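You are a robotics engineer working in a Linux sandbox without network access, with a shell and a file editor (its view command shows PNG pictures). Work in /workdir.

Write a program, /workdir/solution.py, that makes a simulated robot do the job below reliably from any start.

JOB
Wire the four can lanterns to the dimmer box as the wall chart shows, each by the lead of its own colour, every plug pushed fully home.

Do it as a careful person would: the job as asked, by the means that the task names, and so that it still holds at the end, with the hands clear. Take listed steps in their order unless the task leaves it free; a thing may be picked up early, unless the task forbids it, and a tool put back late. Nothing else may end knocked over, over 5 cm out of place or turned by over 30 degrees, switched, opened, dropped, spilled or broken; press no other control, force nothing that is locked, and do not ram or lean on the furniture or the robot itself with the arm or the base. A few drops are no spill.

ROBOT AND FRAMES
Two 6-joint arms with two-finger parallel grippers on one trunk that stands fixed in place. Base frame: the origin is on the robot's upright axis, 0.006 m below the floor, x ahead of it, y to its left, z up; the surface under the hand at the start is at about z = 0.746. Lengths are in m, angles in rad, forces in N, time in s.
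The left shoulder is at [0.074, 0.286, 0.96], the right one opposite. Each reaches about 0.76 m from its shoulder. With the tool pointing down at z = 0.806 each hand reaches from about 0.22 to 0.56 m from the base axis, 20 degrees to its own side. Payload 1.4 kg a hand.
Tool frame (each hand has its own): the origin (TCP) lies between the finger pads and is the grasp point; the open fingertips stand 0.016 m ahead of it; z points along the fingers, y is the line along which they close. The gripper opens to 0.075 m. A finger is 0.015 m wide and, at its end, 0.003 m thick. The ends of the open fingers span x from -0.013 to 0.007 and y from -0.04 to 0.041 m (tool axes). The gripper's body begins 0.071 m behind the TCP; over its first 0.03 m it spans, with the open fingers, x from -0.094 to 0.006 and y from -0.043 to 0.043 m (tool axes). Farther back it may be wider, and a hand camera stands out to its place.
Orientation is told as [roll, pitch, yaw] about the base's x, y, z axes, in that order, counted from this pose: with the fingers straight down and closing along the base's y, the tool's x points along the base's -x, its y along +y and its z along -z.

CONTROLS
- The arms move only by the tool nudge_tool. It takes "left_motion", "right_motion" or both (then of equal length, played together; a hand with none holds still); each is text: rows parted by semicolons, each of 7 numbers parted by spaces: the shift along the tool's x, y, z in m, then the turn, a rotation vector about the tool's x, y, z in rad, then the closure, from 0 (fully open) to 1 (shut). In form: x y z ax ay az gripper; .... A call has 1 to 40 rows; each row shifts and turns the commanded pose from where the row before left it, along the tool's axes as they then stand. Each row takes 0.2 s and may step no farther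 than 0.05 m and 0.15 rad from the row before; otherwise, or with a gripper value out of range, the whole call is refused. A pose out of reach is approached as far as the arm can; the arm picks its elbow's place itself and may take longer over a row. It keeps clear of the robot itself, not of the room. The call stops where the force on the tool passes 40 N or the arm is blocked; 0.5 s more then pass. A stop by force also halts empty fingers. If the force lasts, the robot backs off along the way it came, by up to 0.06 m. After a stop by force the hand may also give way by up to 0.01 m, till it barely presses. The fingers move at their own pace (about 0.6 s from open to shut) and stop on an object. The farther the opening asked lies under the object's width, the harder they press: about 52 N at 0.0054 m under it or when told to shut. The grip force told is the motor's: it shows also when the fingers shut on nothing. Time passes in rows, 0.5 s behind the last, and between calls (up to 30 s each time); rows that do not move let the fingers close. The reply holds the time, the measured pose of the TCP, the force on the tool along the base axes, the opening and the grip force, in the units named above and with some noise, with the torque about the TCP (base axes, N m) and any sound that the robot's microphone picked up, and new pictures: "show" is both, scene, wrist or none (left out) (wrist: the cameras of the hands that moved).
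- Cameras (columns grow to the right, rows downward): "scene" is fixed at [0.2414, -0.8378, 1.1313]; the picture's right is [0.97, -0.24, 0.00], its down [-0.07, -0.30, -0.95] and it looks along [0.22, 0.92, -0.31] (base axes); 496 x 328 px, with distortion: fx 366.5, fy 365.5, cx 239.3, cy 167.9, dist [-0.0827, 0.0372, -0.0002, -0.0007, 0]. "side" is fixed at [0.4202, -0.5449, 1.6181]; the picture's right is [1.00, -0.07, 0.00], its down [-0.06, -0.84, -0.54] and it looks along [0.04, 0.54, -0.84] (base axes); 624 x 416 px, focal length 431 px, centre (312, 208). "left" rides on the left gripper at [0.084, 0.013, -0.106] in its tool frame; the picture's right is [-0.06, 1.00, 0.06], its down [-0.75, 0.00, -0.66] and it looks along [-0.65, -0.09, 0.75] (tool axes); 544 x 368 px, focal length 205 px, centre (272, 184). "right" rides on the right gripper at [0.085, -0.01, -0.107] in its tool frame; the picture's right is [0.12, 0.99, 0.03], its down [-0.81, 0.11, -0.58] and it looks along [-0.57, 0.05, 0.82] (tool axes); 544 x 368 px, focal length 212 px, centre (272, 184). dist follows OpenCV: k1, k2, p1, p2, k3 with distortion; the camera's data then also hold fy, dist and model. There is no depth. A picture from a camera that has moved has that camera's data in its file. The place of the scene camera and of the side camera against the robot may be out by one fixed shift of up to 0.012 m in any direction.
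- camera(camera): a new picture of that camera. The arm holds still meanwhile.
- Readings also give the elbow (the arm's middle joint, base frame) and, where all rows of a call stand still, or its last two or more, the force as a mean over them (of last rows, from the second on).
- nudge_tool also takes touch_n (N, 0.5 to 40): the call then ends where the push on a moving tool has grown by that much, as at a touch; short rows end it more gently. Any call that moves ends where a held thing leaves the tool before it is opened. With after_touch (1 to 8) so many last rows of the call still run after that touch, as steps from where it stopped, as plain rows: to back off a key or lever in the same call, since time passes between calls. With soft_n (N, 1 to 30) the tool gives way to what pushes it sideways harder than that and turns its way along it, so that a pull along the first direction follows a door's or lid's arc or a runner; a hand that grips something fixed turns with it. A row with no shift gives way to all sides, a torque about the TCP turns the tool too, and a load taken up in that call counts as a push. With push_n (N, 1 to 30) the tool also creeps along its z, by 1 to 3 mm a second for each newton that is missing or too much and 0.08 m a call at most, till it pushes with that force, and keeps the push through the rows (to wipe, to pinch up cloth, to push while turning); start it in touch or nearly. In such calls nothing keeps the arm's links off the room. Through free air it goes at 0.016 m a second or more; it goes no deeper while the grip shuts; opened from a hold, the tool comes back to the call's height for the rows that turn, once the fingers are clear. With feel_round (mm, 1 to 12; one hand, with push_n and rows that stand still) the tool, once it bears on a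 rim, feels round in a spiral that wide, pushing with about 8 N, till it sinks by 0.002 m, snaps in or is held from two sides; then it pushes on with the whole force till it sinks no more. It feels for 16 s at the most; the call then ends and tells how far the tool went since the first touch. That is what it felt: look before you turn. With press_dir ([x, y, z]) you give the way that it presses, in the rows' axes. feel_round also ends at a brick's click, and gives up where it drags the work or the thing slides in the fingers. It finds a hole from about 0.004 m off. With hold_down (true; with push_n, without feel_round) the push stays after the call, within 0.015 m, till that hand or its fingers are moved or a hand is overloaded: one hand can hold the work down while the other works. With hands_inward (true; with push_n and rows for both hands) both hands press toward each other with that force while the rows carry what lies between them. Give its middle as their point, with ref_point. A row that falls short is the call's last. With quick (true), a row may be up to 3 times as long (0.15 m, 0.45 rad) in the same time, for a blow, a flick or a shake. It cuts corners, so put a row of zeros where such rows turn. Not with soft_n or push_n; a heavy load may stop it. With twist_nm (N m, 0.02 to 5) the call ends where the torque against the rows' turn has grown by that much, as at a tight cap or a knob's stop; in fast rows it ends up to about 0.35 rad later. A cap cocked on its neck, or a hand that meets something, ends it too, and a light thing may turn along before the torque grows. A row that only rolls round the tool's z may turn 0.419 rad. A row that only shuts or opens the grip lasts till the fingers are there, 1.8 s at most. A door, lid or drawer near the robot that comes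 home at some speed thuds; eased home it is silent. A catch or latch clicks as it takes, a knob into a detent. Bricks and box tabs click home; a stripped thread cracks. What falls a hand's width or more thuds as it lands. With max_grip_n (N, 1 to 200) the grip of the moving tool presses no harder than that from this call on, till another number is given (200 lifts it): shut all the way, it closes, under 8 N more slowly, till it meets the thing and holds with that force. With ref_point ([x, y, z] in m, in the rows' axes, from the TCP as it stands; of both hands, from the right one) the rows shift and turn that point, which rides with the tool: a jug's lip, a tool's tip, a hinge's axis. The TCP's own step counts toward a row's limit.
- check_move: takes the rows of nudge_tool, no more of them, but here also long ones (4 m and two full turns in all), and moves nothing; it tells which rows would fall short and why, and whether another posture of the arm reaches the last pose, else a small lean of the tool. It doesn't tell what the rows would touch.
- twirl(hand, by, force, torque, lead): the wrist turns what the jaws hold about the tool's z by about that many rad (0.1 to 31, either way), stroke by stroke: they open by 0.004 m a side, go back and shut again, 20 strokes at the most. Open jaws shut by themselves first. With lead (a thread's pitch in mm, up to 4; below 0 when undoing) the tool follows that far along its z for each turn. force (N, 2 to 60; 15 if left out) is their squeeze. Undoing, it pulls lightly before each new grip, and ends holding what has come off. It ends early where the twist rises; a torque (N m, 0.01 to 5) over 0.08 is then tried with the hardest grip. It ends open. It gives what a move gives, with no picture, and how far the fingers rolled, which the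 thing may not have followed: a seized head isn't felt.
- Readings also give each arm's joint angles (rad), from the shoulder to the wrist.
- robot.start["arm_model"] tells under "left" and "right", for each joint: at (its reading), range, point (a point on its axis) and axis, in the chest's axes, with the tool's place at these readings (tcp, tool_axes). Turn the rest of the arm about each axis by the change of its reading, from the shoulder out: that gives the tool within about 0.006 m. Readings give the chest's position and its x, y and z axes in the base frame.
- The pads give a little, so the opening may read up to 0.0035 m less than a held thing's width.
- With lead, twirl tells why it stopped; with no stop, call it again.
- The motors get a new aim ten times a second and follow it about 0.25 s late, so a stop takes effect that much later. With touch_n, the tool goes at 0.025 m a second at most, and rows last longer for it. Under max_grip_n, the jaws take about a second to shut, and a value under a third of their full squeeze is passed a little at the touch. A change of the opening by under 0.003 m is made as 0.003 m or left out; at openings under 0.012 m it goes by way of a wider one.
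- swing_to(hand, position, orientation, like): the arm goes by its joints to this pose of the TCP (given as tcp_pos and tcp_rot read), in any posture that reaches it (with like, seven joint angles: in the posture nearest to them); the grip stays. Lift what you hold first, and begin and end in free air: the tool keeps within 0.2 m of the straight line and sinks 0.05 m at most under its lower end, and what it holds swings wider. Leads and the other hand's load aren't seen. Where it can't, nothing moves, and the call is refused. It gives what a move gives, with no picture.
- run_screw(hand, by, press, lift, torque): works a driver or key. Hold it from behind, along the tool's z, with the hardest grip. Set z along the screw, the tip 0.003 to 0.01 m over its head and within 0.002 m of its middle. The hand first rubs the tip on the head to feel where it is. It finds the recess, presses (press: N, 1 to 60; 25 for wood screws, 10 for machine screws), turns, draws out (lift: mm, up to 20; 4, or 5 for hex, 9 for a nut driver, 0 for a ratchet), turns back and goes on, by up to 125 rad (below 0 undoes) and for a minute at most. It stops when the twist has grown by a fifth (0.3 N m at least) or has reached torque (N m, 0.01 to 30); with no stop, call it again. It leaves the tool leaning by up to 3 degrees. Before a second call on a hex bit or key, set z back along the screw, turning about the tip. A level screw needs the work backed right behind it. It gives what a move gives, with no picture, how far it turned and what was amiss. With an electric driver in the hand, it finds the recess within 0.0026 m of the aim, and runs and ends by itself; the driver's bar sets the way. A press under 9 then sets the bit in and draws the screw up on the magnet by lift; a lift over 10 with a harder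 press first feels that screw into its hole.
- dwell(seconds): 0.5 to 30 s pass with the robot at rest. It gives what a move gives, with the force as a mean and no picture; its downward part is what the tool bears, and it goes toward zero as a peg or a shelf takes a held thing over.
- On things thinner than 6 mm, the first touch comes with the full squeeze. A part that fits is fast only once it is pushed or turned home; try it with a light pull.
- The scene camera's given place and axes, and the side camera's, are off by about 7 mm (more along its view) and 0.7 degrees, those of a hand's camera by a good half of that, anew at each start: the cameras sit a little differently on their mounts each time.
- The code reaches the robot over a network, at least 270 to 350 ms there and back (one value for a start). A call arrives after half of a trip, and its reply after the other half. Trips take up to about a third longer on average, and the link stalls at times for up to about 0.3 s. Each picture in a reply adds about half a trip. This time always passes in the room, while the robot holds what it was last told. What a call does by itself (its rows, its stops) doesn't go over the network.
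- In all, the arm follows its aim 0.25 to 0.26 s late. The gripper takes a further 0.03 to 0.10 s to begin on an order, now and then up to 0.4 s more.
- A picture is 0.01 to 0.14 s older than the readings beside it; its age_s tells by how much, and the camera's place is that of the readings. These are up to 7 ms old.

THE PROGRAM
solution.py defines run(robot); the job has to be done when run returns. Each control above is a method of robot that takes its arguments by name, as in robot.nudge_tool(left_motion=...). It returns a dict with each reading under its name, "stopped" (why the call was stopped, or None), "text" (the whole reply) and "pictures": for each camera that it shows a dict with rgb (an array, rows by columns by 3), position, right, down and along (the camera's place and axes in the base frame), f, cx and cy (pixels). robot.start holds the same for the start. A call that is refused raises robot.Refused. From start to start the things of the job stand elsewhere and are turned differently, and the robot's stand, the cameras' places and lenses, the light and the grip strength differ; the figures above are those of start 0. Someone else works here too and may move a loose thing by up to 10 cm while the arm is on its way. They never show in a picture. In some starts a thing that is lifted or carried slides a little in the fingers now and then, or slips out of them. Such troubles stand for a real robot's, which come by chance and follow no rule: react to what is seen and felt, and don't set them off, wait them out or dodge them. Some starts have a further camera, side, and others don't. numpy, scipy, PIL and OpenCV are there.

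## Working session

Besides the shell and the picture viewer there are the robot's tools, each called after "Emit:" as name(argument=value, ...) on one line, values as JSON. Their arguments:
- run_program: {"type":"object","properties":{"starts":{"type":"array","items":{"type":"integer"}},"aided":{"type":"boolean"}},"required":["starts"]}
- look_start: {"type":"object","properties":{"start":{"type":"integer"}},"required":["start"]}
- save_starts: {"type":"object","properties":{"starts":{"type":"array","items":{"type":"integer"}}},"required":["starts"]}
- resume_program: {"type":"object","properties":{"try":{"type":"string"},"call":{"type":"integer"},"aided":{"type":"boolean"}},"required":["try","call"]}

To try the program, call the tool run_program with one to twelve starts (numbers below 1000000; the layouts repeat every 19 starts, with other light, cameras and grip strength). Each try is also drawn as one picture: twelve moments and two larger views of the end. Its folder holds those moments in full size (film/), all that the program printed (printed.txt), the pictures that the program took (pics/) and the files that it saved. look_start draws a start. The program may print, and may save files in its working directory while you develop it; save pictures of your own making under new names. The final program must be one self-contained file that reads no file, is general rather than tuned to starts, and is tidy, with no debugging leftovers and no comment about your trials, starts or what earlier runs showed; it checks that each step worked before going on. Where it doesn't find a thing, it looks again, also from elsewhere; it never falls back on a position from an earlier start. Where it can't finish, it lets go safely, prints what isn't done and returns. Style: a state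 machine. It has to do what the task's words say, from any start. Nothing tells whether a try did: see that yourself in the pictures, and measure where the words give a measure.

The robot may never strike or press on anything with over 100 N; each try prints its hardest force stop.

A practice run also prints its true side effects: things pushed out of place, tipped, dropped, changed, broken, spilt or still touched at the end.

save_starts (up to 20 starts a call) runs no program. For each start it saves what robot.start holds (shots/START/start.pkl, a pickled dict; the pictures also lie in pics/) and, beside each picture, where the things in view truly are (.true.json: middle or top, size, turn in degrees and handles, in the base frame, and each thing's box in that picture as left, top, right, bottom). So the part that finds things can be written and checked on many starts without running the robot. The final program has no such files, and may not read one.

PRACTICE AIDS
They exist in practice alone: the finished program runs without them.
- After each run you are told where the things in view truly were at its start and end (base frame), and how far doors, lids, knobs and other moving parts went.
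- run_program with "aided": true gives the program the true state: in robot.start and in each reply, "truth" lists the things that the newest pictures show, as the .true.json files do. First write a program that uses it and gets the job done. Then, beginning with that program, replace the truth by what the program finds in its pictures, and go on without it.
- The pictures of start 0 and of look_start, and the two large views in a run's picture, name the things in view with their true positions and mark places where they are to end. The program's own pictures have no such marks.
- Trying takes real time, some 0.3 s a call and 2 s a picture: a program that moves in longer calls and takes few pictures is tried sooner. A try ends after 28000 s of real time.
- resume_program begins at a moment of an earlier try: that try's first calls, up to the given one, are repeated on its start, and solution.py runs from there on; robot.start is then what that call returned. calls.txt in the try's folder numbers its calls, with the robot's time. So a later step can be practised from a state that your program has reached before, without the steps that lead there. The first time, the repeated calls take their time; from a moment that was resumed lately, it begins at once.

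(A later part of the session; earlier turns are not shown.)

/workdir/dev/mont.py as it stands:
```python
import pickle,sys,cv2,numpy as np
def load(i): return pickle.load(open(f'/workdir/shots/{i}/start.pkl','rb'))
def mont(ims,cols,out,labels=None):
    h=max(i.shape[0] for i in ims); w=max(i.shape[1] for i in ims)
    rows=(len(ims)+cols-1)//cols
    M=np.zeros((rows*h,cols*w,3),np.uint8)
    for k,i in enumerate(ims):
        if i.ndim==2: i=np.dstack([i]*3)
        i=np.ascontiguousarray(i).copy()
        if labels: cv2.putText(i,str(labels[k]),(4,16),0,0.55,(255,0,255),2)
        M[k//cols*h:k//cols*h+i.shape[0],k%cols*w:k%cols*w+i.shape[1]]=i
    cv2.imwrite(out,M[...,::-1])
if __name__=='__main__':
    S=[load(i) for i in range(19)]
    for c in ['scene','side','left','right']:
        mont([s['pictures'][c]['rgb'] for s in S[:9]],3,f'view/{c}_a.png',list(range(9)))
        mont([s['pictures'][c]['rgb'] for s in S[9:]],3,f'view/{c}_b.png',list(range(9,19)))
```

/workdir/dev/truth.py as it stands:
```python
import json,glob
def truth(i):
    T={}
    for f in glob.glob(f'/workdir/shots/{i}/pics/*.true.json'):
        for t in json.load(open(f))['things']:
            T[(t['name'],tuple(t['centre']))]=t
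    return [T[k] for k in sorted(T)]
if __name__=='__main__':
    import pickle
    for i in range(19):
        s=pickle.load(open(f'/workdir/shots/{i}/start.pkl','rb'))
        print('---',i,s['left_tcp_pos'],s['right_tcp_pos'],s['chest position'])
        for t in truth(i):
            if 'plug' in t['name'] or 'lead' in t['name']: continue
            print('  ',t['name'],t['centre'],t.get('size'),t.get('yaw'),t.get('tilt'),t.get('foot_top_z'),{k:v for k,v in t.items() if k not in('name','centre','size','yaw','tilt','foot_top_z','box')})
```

```bash
cd /workdir; ls runs/003_start11 runs/003_start11/*/; cut -c1-700 runs/003_start11/printed.txt; cut -c1-200 runs/003_start11/calls.txt; cat > dev/mp.py <<'E'
import sys,cv2,glob,os
sys.path.insert(0,'/workdir/dev')
from mont import mont
out=sys.argv[1]; cols=int(sys.argv[2]); fs=sys.argv[3:]
ims=[cv2.imread(f)[...,::-1] for f in fs]
ims=[i[::-1,::-1] if ('left' in f or 'right' in f) else i for i,f in zip(ims,fs)]
mont(ims,cols,out,[os.path.basename(f)[:-4] for f in fs])
E
python3 dev/mp.py view/m.png 3 runs/003_start11/pics/*right.png
```

```text
runs/003_start11:
calls.txt
film
film.png
pics
printed.txt
solution.py

runs/003_start11/film/:
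00_0s.png
01_0s.png
02_6s.png
03_6s.png
04_6s.png
05_11s.png
06_11s.png
07_17s.png
08_17s.png
09_17s.png
10_21s.png
11_21s.png

runs/003_start11/pics/:
000_left.json
000_left.png
000_right.json
000_right.png
000_scene.json
000_scene.png
000_side.json
000_side.png
001_right.json
001_right.png
004_right.json
004_right.png
006_right.json
006_right.png
007_right.json
007_right.png
008_right.json
008_right.png
010_right.json
010_right.png
011_right.json
011_right.png
012_right.json
012_right.png
014_right.json
014_right.png
015_right.json
015_right.png
016_right.json
016_right.png
/workdir/runs/003_start11 ['.link', 'solution.py', 'printed.txt', 'pics'] 2
[{'name': 'green lead', 'centre': [0.288, 0.159, 0.748], 'corners': [[0.226, -0.034, 0.751], [0.396, 0.326, 0.751], [0.396, 0.326, 0.751], [0.226, -0.034, 0.751]], 'top_z': 0.751}, {'name': 'green plug', 'centre': [0.405, 0.346, 0.751], 'size': [0.012, 0.012, 0.046], 'yaw': -137.0, 'tilt': 90, 'foot_top_z': [0.745, 0.757]}, {'name': 'green plug', 'centre': [0.22, -0.054, 0.751], 'size': [0.012, 0.012, 0.046], 'yaw': -100.0, 'tilt': 90, 'foot_top_z': [0.745, 0.757]}, {'name': 'red lead', 'centre': [0.313, -0.053, 0.748], 'corners': [[0.272, -0.258, 0.751], [0.354, 0.152, 0.751], [0.354, 0.152, 0.751], [0.272, -0.258, 0.751]], 'top_z': 0.751}, {'name': 'red plug', 'centre': [0.359, 0.172, 0.75
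GO [ 0.33 -0.15  0.95] [0, 0, 0] -> [0.3284, -0.1495, 0.9558] [0.0, -0.01, -0.018] None real 1.2336158752441406
time_s: 1.7
left_tcp_pos: [0.2483, 0.109, 1.0268]
left_tcp_rot: [-0.015, 0.003, -0.012]
left_wrist_force: [0.0, -0.4, -0.3]
left_moment: [0.0, -0.02, 0.01]
left_width: 0.0751
left_grip_force: 0.1
left_joint angles: [0.681, 0.117, 0.0, 1.515, 1.501, 1.557, 0.67]
left_elbow: [0.1002, 0.268, 1.2219]
right_tcp_pos: [0.3284, -0.1495, 0.9558]
right_tcp_rot: [0.0, -0.01, -0.018]
right_wrist_force: [0.6, 1.2, 1.4]
right_moment: [-0.02, 0.01, -0.07]
right_width: 0.0751
right_grip_force: 0.0
right_joint angles: [0.449, 0.278, 0.0, 1.602, 1.251, 1.574, 0.466]
right_elbow: [0.143, -0.2599, 1.2141]
right joints allow a turn about the tool's z of: [1.571, -2.618]
chest position: [0.0001, 0.0001, 0.9598]
chest axes: [[1.0, 0.0, 0.0], [0.0, 1.0, 0.0], [0.0, 0.0, 1.0]]
dict_keys(['stopped', 'text', 'time_s', 'left_tcp_pos', 'left_tcp_rot', 'left_wrist_force', 'left_moment', 'left_width', 'left_grip_force', 'left_joint angles', 'left_elbow', 'right_tcp_pos', 'right_tcp_rot', 'right_wrist_force', 'right_moment', 'right_width', 'right_grip_force', 'right_joint angles', 'right_elbow', "right joints allow a turn about the tool's z of", 'chest position', 'chest axes', 'truth', 'pictures'])
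[{'name': 'green lead', 'centre': [0.288, 0.159, 0.748], 'corners': [[0.226, -0.034, 0.751], [0.396, 0.326, 0.751], [0.396, 0.326, 0.751], [0.226, -0.034, 0.751]], 'top_z': 0.751}, {'name': 'green plug', 'centre': [0.405, 0.346, 0.751], 'size': [0.012, 0.012, 0.046], 'yaw': -137.0, 'tilt': 90, 'foot_top_z': [0.745, 0.757]}, {'name': 'green plug', 'centre': [0.22, -0.054, 0.751], 'size': [0.012, 0.012, 0.046], 'yaw': -100.0, 'tilt': 90, 'foot_top_z': [0.745, 0.757]}, {'name': 'red lead', 'centre': [0.313, -0.053, 0.748], 'corners': [[0.272, -0.258, 0.751], [0.354, 0.152, 0.751], [0.354, 0.152, 0.751], [0.272, -0.258, 0.751]], 'top_z': 0.751}, {'name': 'red plug', 'centre': [0.359, 0.172, 0.75
GO [ 0.33 -0.15  0.95] [0, 0, 0] -> [0.331, -0.1489, 0.9552] [0.005, -0.021, -0.009] None real 0.5649237632751465
GO [ 0.33 -0.15  0.95] [0, 0, 0] -> [0.331, -0.1489, 0.9552] [0.005, -0.021, -0.009] None real 0.533313512802124
GO [ 0.33 -0.15  0.85] [0, 0, 0] -> [0.3277, -0.1498, 0.8567] [-0.005, 0.0, -0.007] None real 1.1461834907531738
GO [ 0.38 -0.15  0.8 ] [0, 0, 0] -> [0.3747, -0.1504, 0.8023] [-0.007, 0.002, -0.01] None real 1.2091166973114014
GO [ 0.38 -0.15  0.8 ] [0, -0.5, 0] -> [0.3723, -0.1536, 0.7923] [-0.009, -0.441, 0.014] None real 1.3833012580871582
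GO [ 0.42 -0.15  0.79] [0, -0.8, 0] -> [0.4168, -0.151, 0.7902] [0.018, -0.763, -0.014] None real 1.0763297080993652
GO [ 0.38 -0.05  0.85] [0, -0.8, 0] -> [0.3792, -0.0484, 0.8393] [-0.002, -0.785, 0.024] None real 1.3441333770751953
GO [0.41 0.02 0.8 ] [0, -0.8, 0] -> [0.4086, 0.0173, 0.8021] [0.011, -0.791, 0.007] None real 1.1543304920196533
GO [0.41 0.02 0.8 ] [0, -0.8, 0] -> [0.4093, 0.017, 0.8025] [0.012, -0.792, 0.0] None real 1.2113471031188965
GO [ 0.41 -0.02  1.  ] [0, -0.8, 0] -> [0.4082, 0.0117, 0.8363] [0.0, -0.787, 0.005] None real 1.032090425491333
GO [ 0.45 -0.02  1.05] [0, -1.4, 0] -> [0.4064, 0.0096, 0.8352] [-0.012, -0.778, 0.014] None real 0.8510622978210449
time_s: 19.3
left_tcp_pos: [0.2483, 0.109, 1.027]
left_tcp_rot: [-0.015, 0.002, -0.012]
left_wrist_force: [-0.8, -0.5, 0.2]
left_moment: [0.0, 0.0, -0.05]
left_width: 0.0751
left_grip_force: 0.0
left_joint angles: [0.681, 0.117, 0.0, 1.515, 1.501, 1.557, 0.67]
left_elbow: [0.0988, 0.2678, 1.2222]
right_tcp_pos: [0.4064, 0.0096, 0.8352]
right_tcp_rot: [-0.012, -0.778, 0.014]
right_wrist_force: [0.2, 0.2, -2.5]
right_moment: [0.04, 0.08, 0.05]
right_width: 0.0748
right_grip_force: 0.0
right_joint angles: [0.873, 0.541, 0.0, 1.855, 0.182, 2.142, 0.693]
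right_elbow: [0.1601, -0.1808, 1.186]
right hand out of reach, approached as far as the arm can: row 1 (row 1: the arm would meet the other arm; short by 0.01 m and 0.087 rad)
right joints allow a turn about the tool's z of: [1.396, -0.524]
chest position: [0.0001, 0.0001, 0.9598]
chest axes: [[1.0, 0.0, 0.0], [0.0, 1.0, 0.0], [0.0, 0.0, 1.0]]
taken dict_keys(['stopped', 'text', 'taken', 'truth', 'pictures'])
{'stopped': None, 'text': 'right hand would fall short: row 1 (row 1: the arm is stretched; short by 0.299 m and 0.0 rad; no clear posture reaches the last pose from here)', 'right hand would fall short': 'row 1 (row 1: the arm is stretched; short by 0.299 m and 0.0 rad; no clear posture reaches the last pose from here)', 'truth': [{'name': 'green lead', 'centre': [0.288, 0.159, 0.748], 'corners': [[0.226, -0.034, 0.751], [0.396, 0.326, 0.751], [0.396, 0.326, 0.751], [0.226, -0.034, 0.751]], 'top_z': 0.751}, {'name': 'green plug', 'centre': [0.405, 0.346, 0.751], 'size': [0.012, 0.012, 0.046], 'yaw': -137.0, 'tilt': 90, 'foot_top_z': [0.745, 0.757]}, {'name': 'green plug', 'centre': [0.22, -
1 1.7 s nudge_tool
2 2.9 s nudge_tool
3 4.0 s nudge_tool
4 5.7 s nudge_tool
5 7.3 s nudge_tool
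6 9.5 s nudge_tool
7 11.0 s nudge_tool
8 13.0 s nudge_tool
9 14.8 s nudge_tool
10 16.8 s nudge_tool
11 18.1 s nudge_tool
12 19.3 s nudge_tool
13 19.9 s camera
14 20.4 s check_move
```

View /workdir/view/m.png

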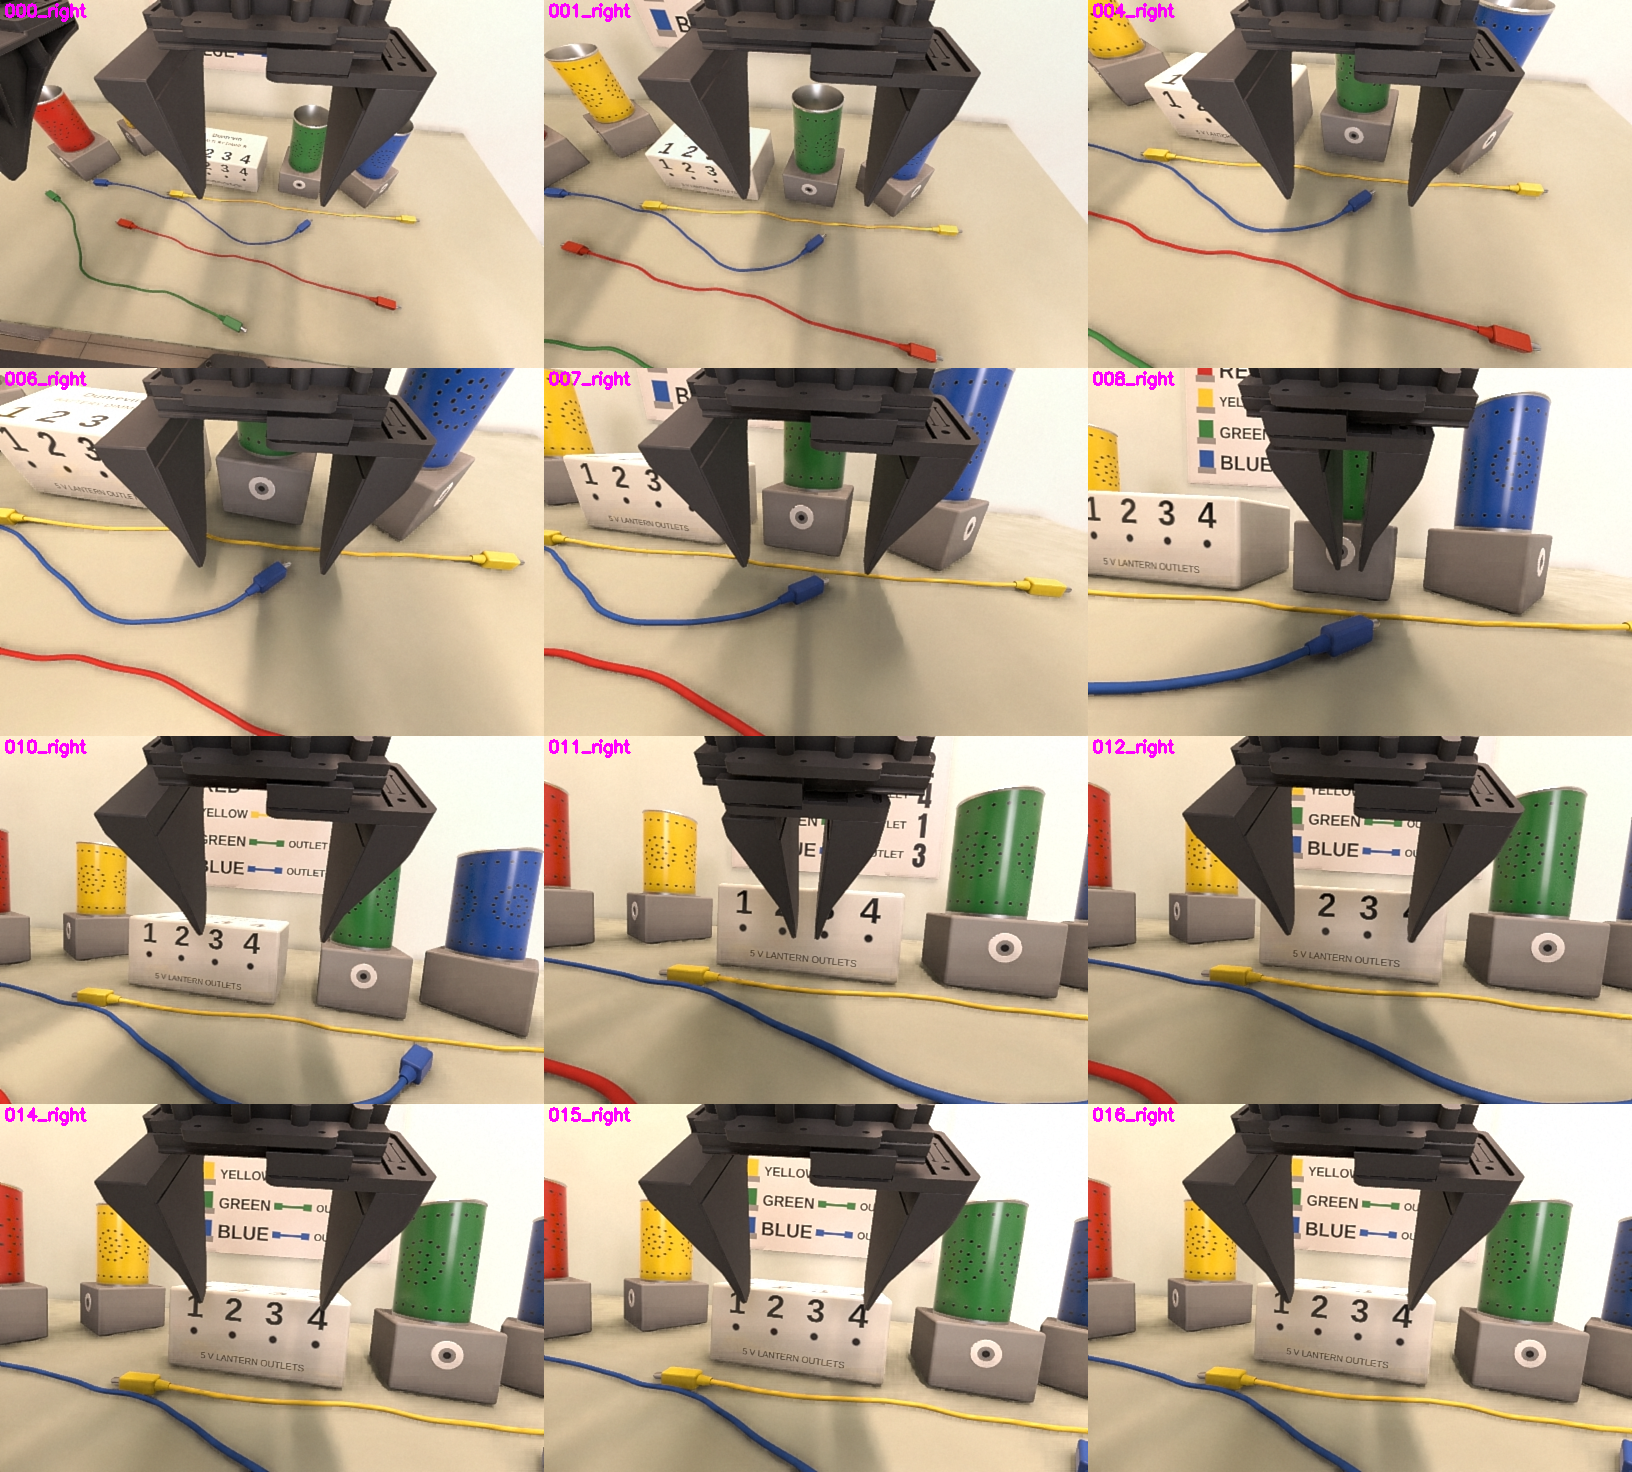

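View /workdir/runs/003_start11/film.png

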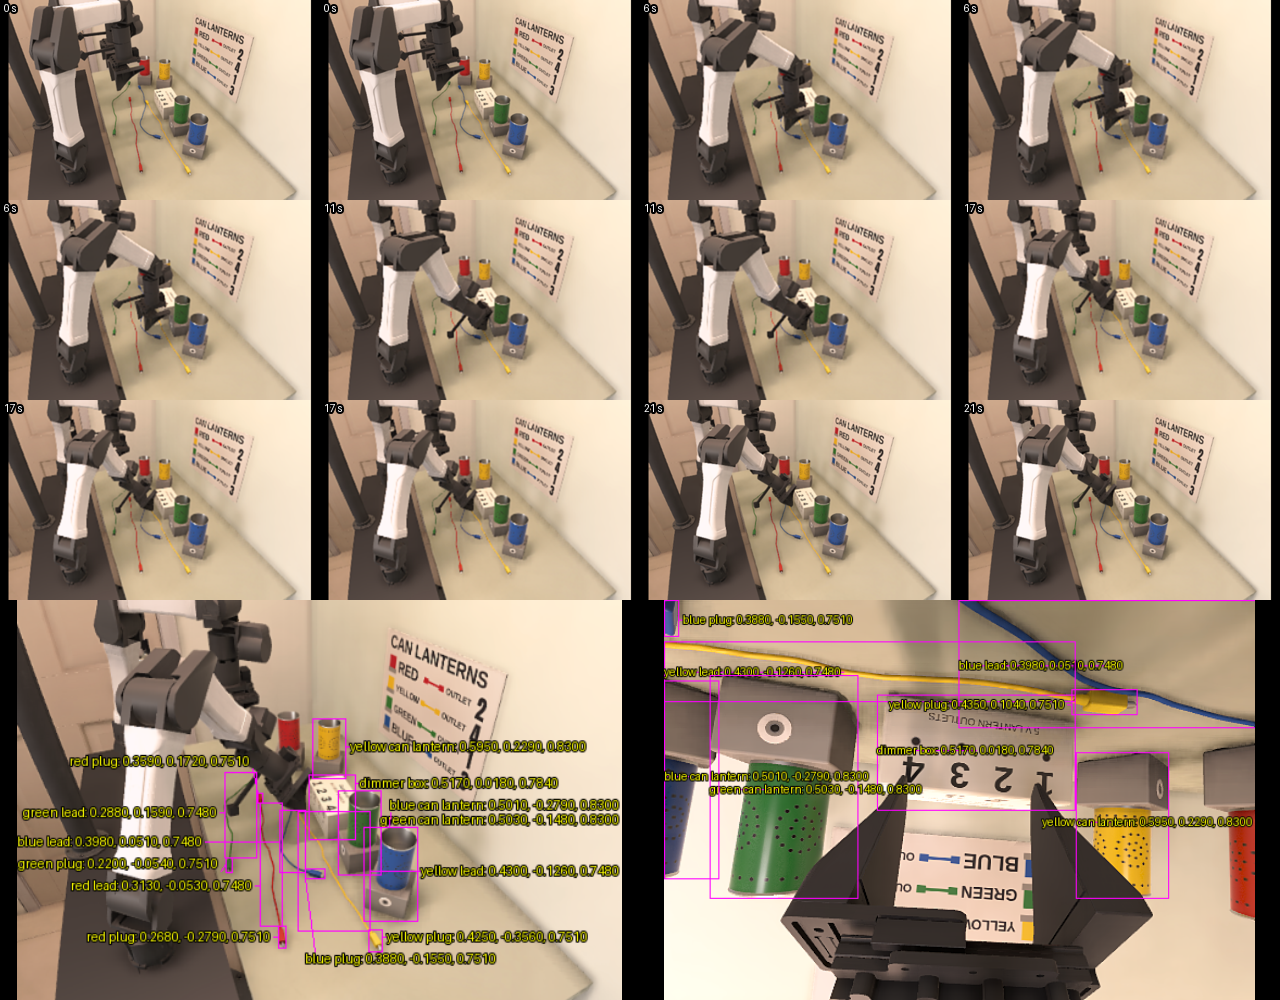

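Emit:
save_starts(starts=[19,20,21,22,23,24,25,26,27,28,29,30,31,32,33,34,35,36,37,190012])

```text
shots/19: start.pkl, pics/000_scene.true.json, pics/000_right.true.json, pics/000_left.true.json, pics/000_side.true.json
shots/20: start.pkl, pics/000_scene.true.json, pics/000_right.true.json, pics/000_left.true.json, pics/000_side.true.json
shots/21: start.pkl, pics/000_scene.true.json, pics/000_right.true.json, pics/000_left.true.json, pics/000_side.true.json
shots/22: start.pkl, pics/000_scene.true.json, pics/000_right.true.json, pics/000_left.true.json, pics/000_side.true.json
shots/23: start.pkl, pics/000_scene.true.json, pics/000_right.true.json, pics/000_left.true.json, pics/000_side.true.json
shots/24: start.pkl, pics/000_scene.true.json, pics/000_right.true.json, pics/000_left.true.json, pics/000_side.true.json
shots/25: start.pkl, pics/000_scene.true.json, pics/000_right.true.json, pics/000_left.true.json, pics/000_side.true.json
shots/26: start.pkl, pics/000_scene.true.json, pics/000_right.true.json, pics/000_left.true.json, pics/000_side.true.json
shots/27: start.pkl, pics/000_scene.true.json, pics/000_right.true.json, pics/000_left.true.json, pics/000_side.true.json
shots/28: start.pkl, pics/000_scene.true.json, pics/000_right.true.json, pics/000_left.true.json, pics/000_side.true.json
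shots/29: start.pkl, pics/000_scene.true.json, pics/000_right.true.json, pics/000_left.true.json, pics/000_side.true.json
shots/30: start.pkl, pics/000_scene.true.json, pics/000_right.true.json, pics/000_left.true.json, pics/000_side.true.json
shots/31: start.pkl, pics/000_scene.true.json, pics/000_right.true.json, pics/000_left.true.json, pics/000_side.true.json
shots/32: start.pkl, pics/000_scene.true.json, pics/000_right.true.json, pics/000_left.true.json, pics/000_side.true.json
shots/33: start.pkl, pics/000_scene.true.json, pics/000_right.true.json, pics/000_left.true.json, pics/000_side.true.json
shots/34: start.pkl, pics/000_scene.true.json, pics/000_right.true.json, pics/000_left.true.json, pics/000_side.true.json
shots/35: start.pkl, pics/000_scene.true.json, pics/000_right.true.json, pics/000_left.true.json, pics/000_side.true.json
shots/36: start.pkl, pics/000_scene.true.json, pics/000_right.true.json, pics/000_left.true.json, pics/000_side.true.json
shots/37: start.pkl, pics/000_scene.true.json, pics/000_right.true.json, pics/000_left.true.json, pics/000_side.true.json
shots/190012: start.pkl, pics/000_scene.true.json, pics/000_right.true.json, pics/000_left.true.json, pics/000_side.true.json
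```

```bash
cd /workdir; cat > /tmp/a.py <<'E'
import sys; sys.path.insert(0,'dev')
from mont import *
from truth import truth
from scipy.spatial.transform import Rotation as Rot
np.set_printoptions(precision=3,suppress=True,linewidth=200)
R0=np.diag([-1.,1,-1])
ids=list(range(38))+[190012]
for i in ids:
    s=load(i)
    o=[]
    for h in ['left','right']:
        R=Rot.from_euler('xyz',s[h+'_tcp_rot']).as_matrix()@R0
        c=s['pictures'][h]
        o+=[R.T@(c['position']-s[h+'_tcp_pos']),R.T@c['along'],c['f'],c['rgb'].shape[:2],c.get('dist')]
    print(i,*o,'side' in s['pictures'])
for i in [12,31,190012]:
    for t in truth(i):
        if 'lead' not in t['name']: print(i,t['name'],t['centre'],t['size'],t['yaw'])
mont([load(i)['pictures']['scene']['rgb'] for i in range(19,38)],4,'view/m.png',list(range(19,38)))
E
python3 /tmp/a.py
```

```text
0 [ 0.085  0.014 -0.107] [-0.653 -0.088  0.753] 204.8 (368, 544) None [ 0.086 -0.011 -0.107] [-0.572  0.052  0.818] 211.9 (368, 544) None True
1 [ 0.085  0.01  -0.108] [-0.608 -0.123  0.784] 212.8 (368, 544) None [ 0.083 -0.012 -0.109] [-0.639  0.021  0.769] 244.0 (368, 544) None True
2 [ 0.082  0.006 -0.109] [-0.66  -0.073  0.748] 243.1 (368, 544) None [ 0.083 -0.012 -0.108] [-0.566  0.009  0.824] 216.0 (368, 544) None True
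3 [ 0.086  0.012 -0.105] [-0.667  0.005  0.745] 210.2 (368, 544) None [ 0.08  -0.01  -0.108] [-0.667  0.094  0.739] 236.5 (368, 544) None True
4 [ 0.089  0.007 -0.109] [-0.628 -0.029  0.778] 240.9 (368, 544) None [ 0.087 -0.007 -0.109] [-0.668  0.024  0.744] 197.4 (368, 544) None True
5 [ 0.085  0.012 -0.109] [-0.612 -0.007  0.791] 202.0 (368, 544) None [ 0.077 -0.014 -0.103] [-0.634  0.131  0.762] 228.8 (368, 544) None True
6 [ 0.08   0.006 -0.104] [-0.645 -0.036  0.763] 204.8 (368, 544) None [ 0.079 -0.007 -0.105] [-0.605  0.048  0.794] 211.6 (368, 544) None True
7 [ 0.086  0.011 -0.107] [-0.614 -0.074  0.786] 217.0 (368, 544) None [ 0.08  -0.007 -0.103] [-0.565  0.06   0.823] 224.0 (368, 544) None True
8 [ 0.081  0.007 -0.108] [-0.633  0.     0.774] 199.8 (368, 544) None [ 0.087 -0.004 -0.107] [-0.607  0.081  0.791] 213.9 (368, 544) None True
9 [ 0.085  0.003 -0.11 ] [-0.555 -0.026  0.832] 205.6 (368, 544) None [ 0.082 -0.011 -0.103] [-0.624  0.088  0.776] 228.4 (368, 544) None True
10 [ 0.089  0.012 -0.109] [-0.584 -0.062  0.81 ] 193.5 (368, 544) None [ 0.085 -0.014 -0.104] [-0.645  0.102  0.757] 240.9 (368, 544) None True
11 [ 0.08   0.005 -0.105] [-0.562 -0.037  0.826] 212.1 (368, 544) None [ 0.083 -0.009 -0.103] [-0.622  0.011  0.783] 231.2 (368, 544) None True
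12 [ 0.078  0.014 -0.107] [-0.548 -0.037  0.835] 242.0 (368, 544) None [ 0.081 -0.012 -0.107] [-0.542 -0.011  0.84 ] 200.4 (368, 544) None True
13 [ 0.083  0.014 -0.103] [-0.564 -0.105  0.819] 220.1 (368, 544) None [ 0.087 -0.004 -0.109] [-0.632  0.005  0.775] 207.8 (368, 544) None True
14 [ 0.083  0.011 -0.109] [-0.57  -0.098  0.816] 221.9 (368, 544) None [ 0.082 -0.015 -0.108] [-0.588  0.004  0.809] 229.6 (368, 544) None True
15 [ 0.085  0.002 -0.11 ] [-0.539 -0.074  0.839] 215.8 (368, 544) None [ 0.087 -0.003 -0.104] [-0.595  0.025  0.804] 225.8 (368, 544) None True
16 [ 0.084  0.015 -0.104] [-0.657 -0.026  0.754] 216.8 (368, 544) None [ 0.084 -0.015 -0.108] [-0.578  0.038  0.815] 233.0 (368, 544) None True
17 [ 0.086  0.008 -0.109] [-0.59  -0.111  0.8  ] 197.9 (368, 544) None [ 0.086 -0.01  -0.105] [-0.617  0.018  0.787] 209.4 (368, 544) None True
18 [ 0.08   0.011 -0.107] [-0.652 -0.063  0.755] 216.8 (368, 544) None [ 0.078 -0.013 -0.104] [-0.529  0.107  0.842] 234.7 (368, 544) None True
19 [ 0.082  0.003 -0.107] [-0.553 -0.05   0.832] 209.1 (368, 544) None [ 0.08  -0.006 -0.104] [-0.65   0.071  0.756] 244.1 (368, 544) None True
20 [ 0.077  0.003 -0.105] [-0.534 -0.118  0.837] 194.8 (368, 544) None [ 0.089 -0.013 -0.108] [-0.651  0.09   0.754] 240.5 (368, 544) None True
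21 [ 0.079  0.009 -0.107] [-0.621 -0.077  0.78 ] 236.1 (368, 544) None [ 0.078 -0.013 -0.106] [-0.659  0.037  0.752] 197.6 (368, 544) None True
22 [ 0.086  0.008 -0.108] [-0.637 -0.002  0.771] 235.8 (368, 544) None [ 0.085 -0.013 -0.105] [-0.575  0.084  0.814] 206.3 (368, 544) None True
23 [ 0.085  0.005 -0.106] [-0.581 -0.032  0.813] 195.2 (368, 544) None [ 0.085 -0.008 -0.107] [-0.663  0.129  0.738] 232.8 (368, 544) None True
24 [ 0.087  0.003 -0.108] [-0.579 -0.046  0.814] 204.6 (368, 544) None [ 0.081 -0.005 -0.109] [-0.627  0.042  0.778] 218.8 (368, 544) None True
25 [ 0.084  0.007 -0.105] [-0.576 -0.034  0.816] 232.6 (368, 544) None [ 0.086 -0.014 -0.108] [-0.567  0.041  0.822] 245.1 (368, 544) None True
26 [ 0.082  0.004 -0.107] [-0.626 -0.017  0.779] 201.4 (368, 544) None [ 0.08  -0.015 -0.106] [-0.663  0.058  0.746] 203.0 (368, 544) None True
27 [ 0.077  0.011 -0.106] [-0.656 -0.052  0.753] 193.7 (368, 544) None [ 0.086 -0.014 -0.105] [-0.626  0.014  0.78 ] 221.9 (368, 544) None True
28 [ 0.088  0.014 -0.108] [-0.566 -0.12   0.816] 203.1 (368, 544) None [ 0.087 -0.008 -0.106] [-0.546  0.107  0.831] 244.4 (368, 544) None True
29 [ 0.083  0.005 -0.104] [-0.558 -0.018  0.829] 213.8 (368, 544) None [ 0.083 -0.004 -0.107] [-0.677  0.041  0.735] 227.2 (368, 544) None True
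30 [ 0.081  0.013 -0.105] [-0.538 -0.094  0.838] 207.3 (368, 544) None [ 0.077 -0.007 -0.103] [-0.545  0.085  0.834] 220.3 (368, 544) None True
31 [ 0.079  0.005 -0.105] [-0.612 -0.124  0.781] 195.3 (368, 544) None [ 0.088 -0.013 -0.109] [-0.639  0.021  0.769] 214.2 (368, 544) None True
32 [ 0.083  0.007 -0.105] [-0.536 -0.093  0.839] 240.6 (368, 544) None [ 0.085 -0.006 -0.106] [-0.576  0.119  0.809] 212.2 (368, 544) None True
33 [ 0.089  0.006 -0.109] [-0.628 -0.042  0.777] 224.3 (368, 544) None [ 0.079 -0.011 -0.104] [-0.662  0.032  0.749] 240.6 (368, 544) None True
34 [ 0.082  0.01  -0.105] [-0.651 -0.119  0.75 ] 203.6 (368, 544) None [ 0.087 -0.005 -0.108] [-0.624  0.118  0.773] 202.4 (368, 544) None True
35 [ 0.086  0.01  -0.109] [-0.592 -0.053  0.804] 197.5 (368, 544) None [ 0.079 -0.013 -0.104] [-0.643  0.09   0.761] 233.3 (368, 544) None True
36 [ 0.083  0.005 -0.106] [-0.536 -0.124  0.835] 238.5 (368, 544) None [ 0.082 -0.006 -0.106] [-0.571  0.074  0.817] 236.2 (368, 544) None True
37 [ 0.087  0.003 -0.109] [-0.653 -0.08   0.753] 222.5 (368, 544) None [ 0.078 -0.008 -0.106] [-0.608  0.065  0.792] 234.4 (368, 544) None True
190012 [ 0.081  0.002 -0.106] [-0.622  0.001  0.783] 201.7 (368, 544) None [ 0.079 -0.01  -0.107] [-0.612  0.091  0.786] 229.1 (368, 544) None True
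12 blue plug [0.354, -0.112, 0.747] [0.012, 0.012, 0.047] -75.0
12 blue plug [0.364, 0.299, 0.747] [0.012, 0.012, 0.047] -67.0
12 dimmer box [0.558, -0.101, 0.781] [0.169, 0.099, 0.079] -51.0
12 green can lantern [0.508, -0.263, 0.827] [0.085, 0.085, 0.172] -78.0
12 green plug [0.23, -0.319, 0.747] [0.012, 0.012, 0.047] -72.0
12 green plug [0.24, 0.112, 0.747] [0.012, 0.012, 0.047] -99.0
12 red can lantern [0.642, 0.119, 0.827] [0.085, 0.085, 0.172] -105.0
12 red plug [0.304, 0.051, 0.747] [0.012, 0.012, 0.047] -72.0
12 red plug [0.342, -0.373, 0.747] [0.012, 0.012, 0.047] -70.0
12 yellow can lantern [0.497, 0.096, 0.827] [0.085, 0.085, 0.172] -79.0
12 yellow plug [0.395, -0.223, 0.747] [0.012, 0.012, 0.047] -151.0
12 yellow plug [0.417, 0.206, 0.748] [0.012, 0.012, 0.047] -111.0
31 blue can lantern [0.672, -0.299, 0.827] [0.085, 0.085, 0.172] -85.0
31 blue plug [0.354, -0.112, 0.747] [0.012, 0.012, 0.047] -75.0
31 blue plug [0.364, 0.299, 0.747] [0.012, 0.012, 0.047] -67.0
31 dimmer box [0.558, -0.101, 0.781] [0.169, 0.099, 0.079] -51.0
31 green can lantern [0.508, -0.263, 0.827] [0.085, 0.085, 0.172] -78.0
31 green plug [0.23, -0.319, 0.747] [0.012, 0.012, 0.047] -72.0
31 green plug [0.24, 0.112, 0.747] [0.012, 0.012, 0.047] -99.0
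31 red plug [0.304, 0.051, 0.747] [0.012, 0.012, 0.047] -72.0
31 red plug [0.342, -0.373, 0.747] [0.012, 0.012, 0.047] -70.0
31 yellow can lantern [0.497, 0.096, 0.827] [0.085, 0.085, 0.172] -79.0
31 yellow plug [0.395, -0.223, 0.747] [0.012, 0.012, 0.047] -151.0
31 yellow plug [0.417, 0.206, 0.748] [0.012, 0.012, 0.047] -111.0
190012 blue can lantern [0.672, -0.299, 0.827] [0.085, 0.085, 0.172] -85.0
190012 blue plug [0.354, -0.112, 0.747] [0.012, 0.012, 0.047] -75.0
190012 blue plug [0.364, 0.299, 0.747] [0.012, 0.012, 0.047] -67.0
190012 dimmer box [0.558, -0.101, 0.781] [0.169, 0.099, 0.079] -51.0
190012 green can lantern [0.508, -0.263, 0.827] [0.085, 0.085, 0.172] -78.0
190012 green plug [0.23, -0.319, 0.747] [0.012, 0.012, 0.047] -72.0
190012 green plug [0.24, 0.112, 0.747] [0.012, 0.012, 0.047] -99.0
190012 red plug [0.304, 0.051, 0.747] [0.012, 0.012, 0.047] -72.0
190012 red plug [0.342, -0.373, 0.747] [0.012, 0.012, 0.047] -70.0
190012 yellow can lantern [0.497, 0.096, 0.827] [0.085, 0.085, 0.172] -79.0
190012 yellow plug [0.395, -0.223, 0.747] [0.012, 0.012, 0.047] -151.0
190012 yellow plug [0.417, 0.206, 0.748] [0.012, 0.012, 0.047] -111.0
```

View /workdir/view/m.png

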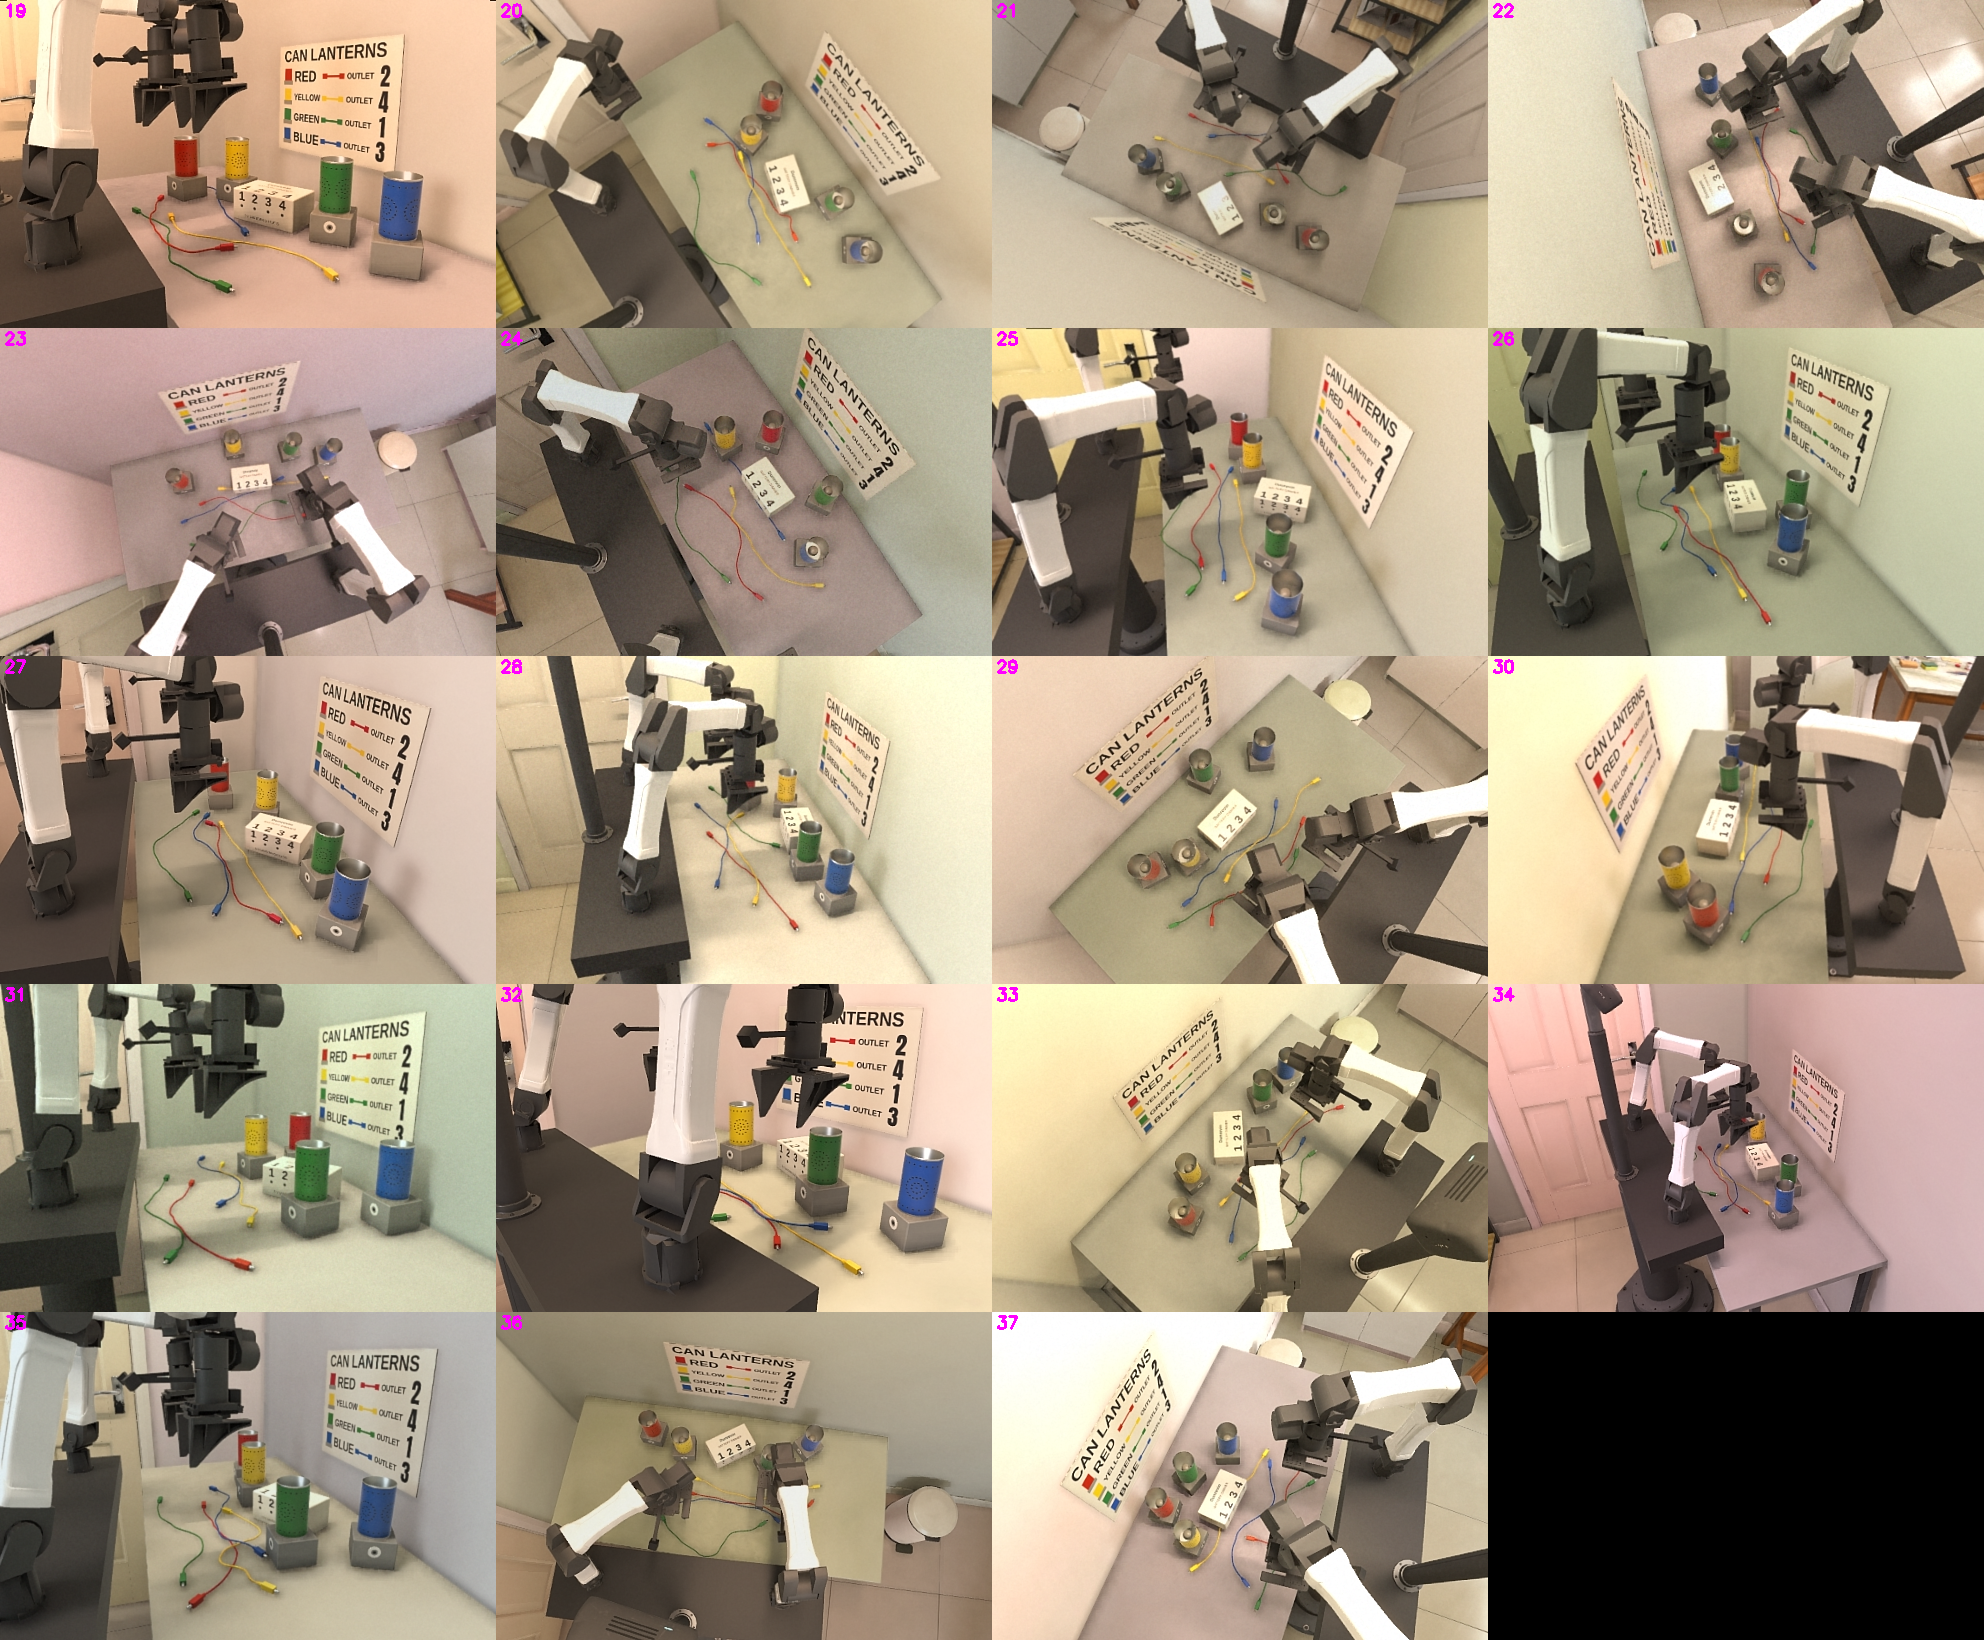

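Emit:
save_starts(starts=[38,39,40,41,42,43,44,45,46,47,48,49,50,51,52,53,54,55,56])

```text
shots/38: start.pkl, pics/000_scene.true.json, pics/000_right.true.json, pics/000_left.true.json, pics/000_side.true.json
shots/39: start.pkl, pics/000_scene.true.json, pics/000_right.true.json, pics/000_left.true.json, pics/000_side.true.json
shots/40: start.pkl, pics/000_scene.true.json, pics/000_right.true.json, pics/000_left.true.json, pics/000_side.true.json
shots/41: start.pkl, pics/000_scene.true.json, pics/000_right.true.json, pics/000_left.true.json, pics/000_side.true.json
shots/42: start.pkl, pics/000_scene.true.json, pics/000_right.true.json, pics/000_left.true.json, pics/000_side.true.json
shots/43: start.pkl, pics/000_scene.true.json, pics/000_right.true.json, pics/000_left.true.json, pics/000_side.true.json
shots/44: start.pkl, pics/000_scene.true.json, pics/000_right.true.json, pics/000_left.true.json, pics/000_side.true.json
shots/45: start.pkl, pics/000_scene.true.json, pics/000_right.true.json, pics/000_left.true.json, pics/000_side.true.json
shots/46: start.pkl, pics/000_scene.true.json, pics/000_right.true.json, pics/000_left.true.json, pics/000_side.true.json
shots/47: start.pkl, pics/000_scene.true.json, pics/000_right.true.json, pics/000_left.true.json, pics/000_side.true.json
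shots/48: start.pkl, pics/000_scene.true.json, pics/000_right.true.json, pics/000_left.true.json, pics/000_side.true.json
shots/49: start.pkl, pics/000_scene.true.json, pics/000_right.true.json, pics/000_left.true.json, pics/000_side.true.json
shots/50: start.pkl, pics/000_scene.true.json, pics/000_right.true.json, pics/000_left.true.json, pics/000_side.true.json
shots/51: start.pkl, pics/000_scene.true.json, pics/000_right.true.json, pics/000_left.true.json, pics/000_side.true.json
shots/52: start.pkl, pics/000_scene.true.json, pics/000_right.true.json, pics/000_left.true.json, pics/000_side.true.json
shots/53: start.pkl, pics/000_scene.true.json, pics/000_right.true.json, pics/000_left.true.json, pics/000_side.true.json
shots/54: start.pkl, pics/000_scene.true.json, pics/000_right.true.json, pics/000_left.true.json, pics/000_side.true.json
shots/55: start.pkl, pics/000_scene.true.json, pics/000_right.true.json, pics/000_left.true.json, pics/000_side.true.json
shots/56: start.pkl, pics/000_scene.true.json, pics/000_right.true.json, pics/000_left.true.json, pics/000_side.true.json
```

```bash
cd /workdir; cat > dev/layouts.py <<'E'
import json,glob,os,numpy as np,cv2,sys
sys.path.insert(0,'/workdir/dev')
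from mont import mont
def layout(k):
    T={}
    for d in os.listdir('/workdir/shots'):
        if int(d)%19!=k: continue
        for f in glob.glob(f'/workdir/shots/{d}/pics/*.true.json'):
            for t in json.load(open(f))['things']:
                key=t['name']
                if 'plug' in key: key+=str(round(t['centre'][1],2))
                T[key]=t
    f=f'/workdir/dev/extra_{k}.json'
    if os.path.exists(f):
        for t in json.load(open(f)):
            if 'plug' not in t['name']: T.setdefault(t['name'],t)
    return T
COL=dict(red=(220,30,30),yellow=(220,190,0),green=(0,150,0),blue=(30,60,230),dimmer=(90,90,90))
def draw(k):
    S=480
    im=np.full((330,480,3),255,np.uint8)
    def px(p): return (int(240-p[1]*S*0.95),int(330-(p[0]-0.08)*S*0.95))
    for x in np.arange(0.1,0.8,0.1): cv2.line(im,px((x,-.6)),px((x,.6)),(230,230,230))
    for y in np.arange(-0.5,0.51,0.1): cv2.line(im,px((0,y)),px((1,y)),(230,230,230))
    T=layout(k)
    for t in T.values():
        c=COL[t['name'].split()[0]]; p=np.array(t['centre'][:2])
        if 'lantern' in t['name'] or 'box' in t['name']:
            a=np.radians(t['yaw']); u=np.array([np.cos(a),np.sin(a)]); n=np.array([u[1],-u[0]])
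            w,d=t['size'][0]/2,t['size'][1]/2
            cv2.polylines(im,[np.array([px(p+u*w*i+n*d*j) for i,j in[(1,1),(1,-1),(-1,-1),(-1,1)]])],True,c,2,cv2.LINE_AA)
            if 'box' in t['name']:
                for o,cc in zip([-1.5,-.5,.5,1.5],['green','red','blue','yellow']):
                    cv2.line(im,px(p+n*d+u*o*.034),px(p+n*(d+.04)+u*o*.034),COL[cc],3,cv2.LINE_AA)
            else: cv2.line(im,px(p+n*d),px(p+n*(d+.04)),c,3,cv2.LINE_AA)
        elif 'plug' in t['name']:
            L=T[t['name'].split()[0]+' lead']
            q=min([np.array(x[:2]) for x in L['corners']],key=lambda q:abs(np.linalg.norm(q-p)-.021))
            cv2.line(im,px(q),px(p+(p-q)),c,5,cv2.LINE_AA); cv2.line(im,px(q),px(L['centre']),c,1,cv2.LINE_AA)
    return im
if __name__=='__main__':
    mont([draw(k) for k in range(19)],4,'/workdir/view/m.png',list(range(19)))
    for k in range(19): print(k,len(layout(k)))
E
python3 dev/layouts.py | tr '\n' ';'
```

```text
0 16;1 17;2 17;3 17;4 16;5 16;6 17;7 17;8 16;9 17;10 16;11 16;12 17;13 17;14 17;15 17;16 16;17 16;18 16;
```

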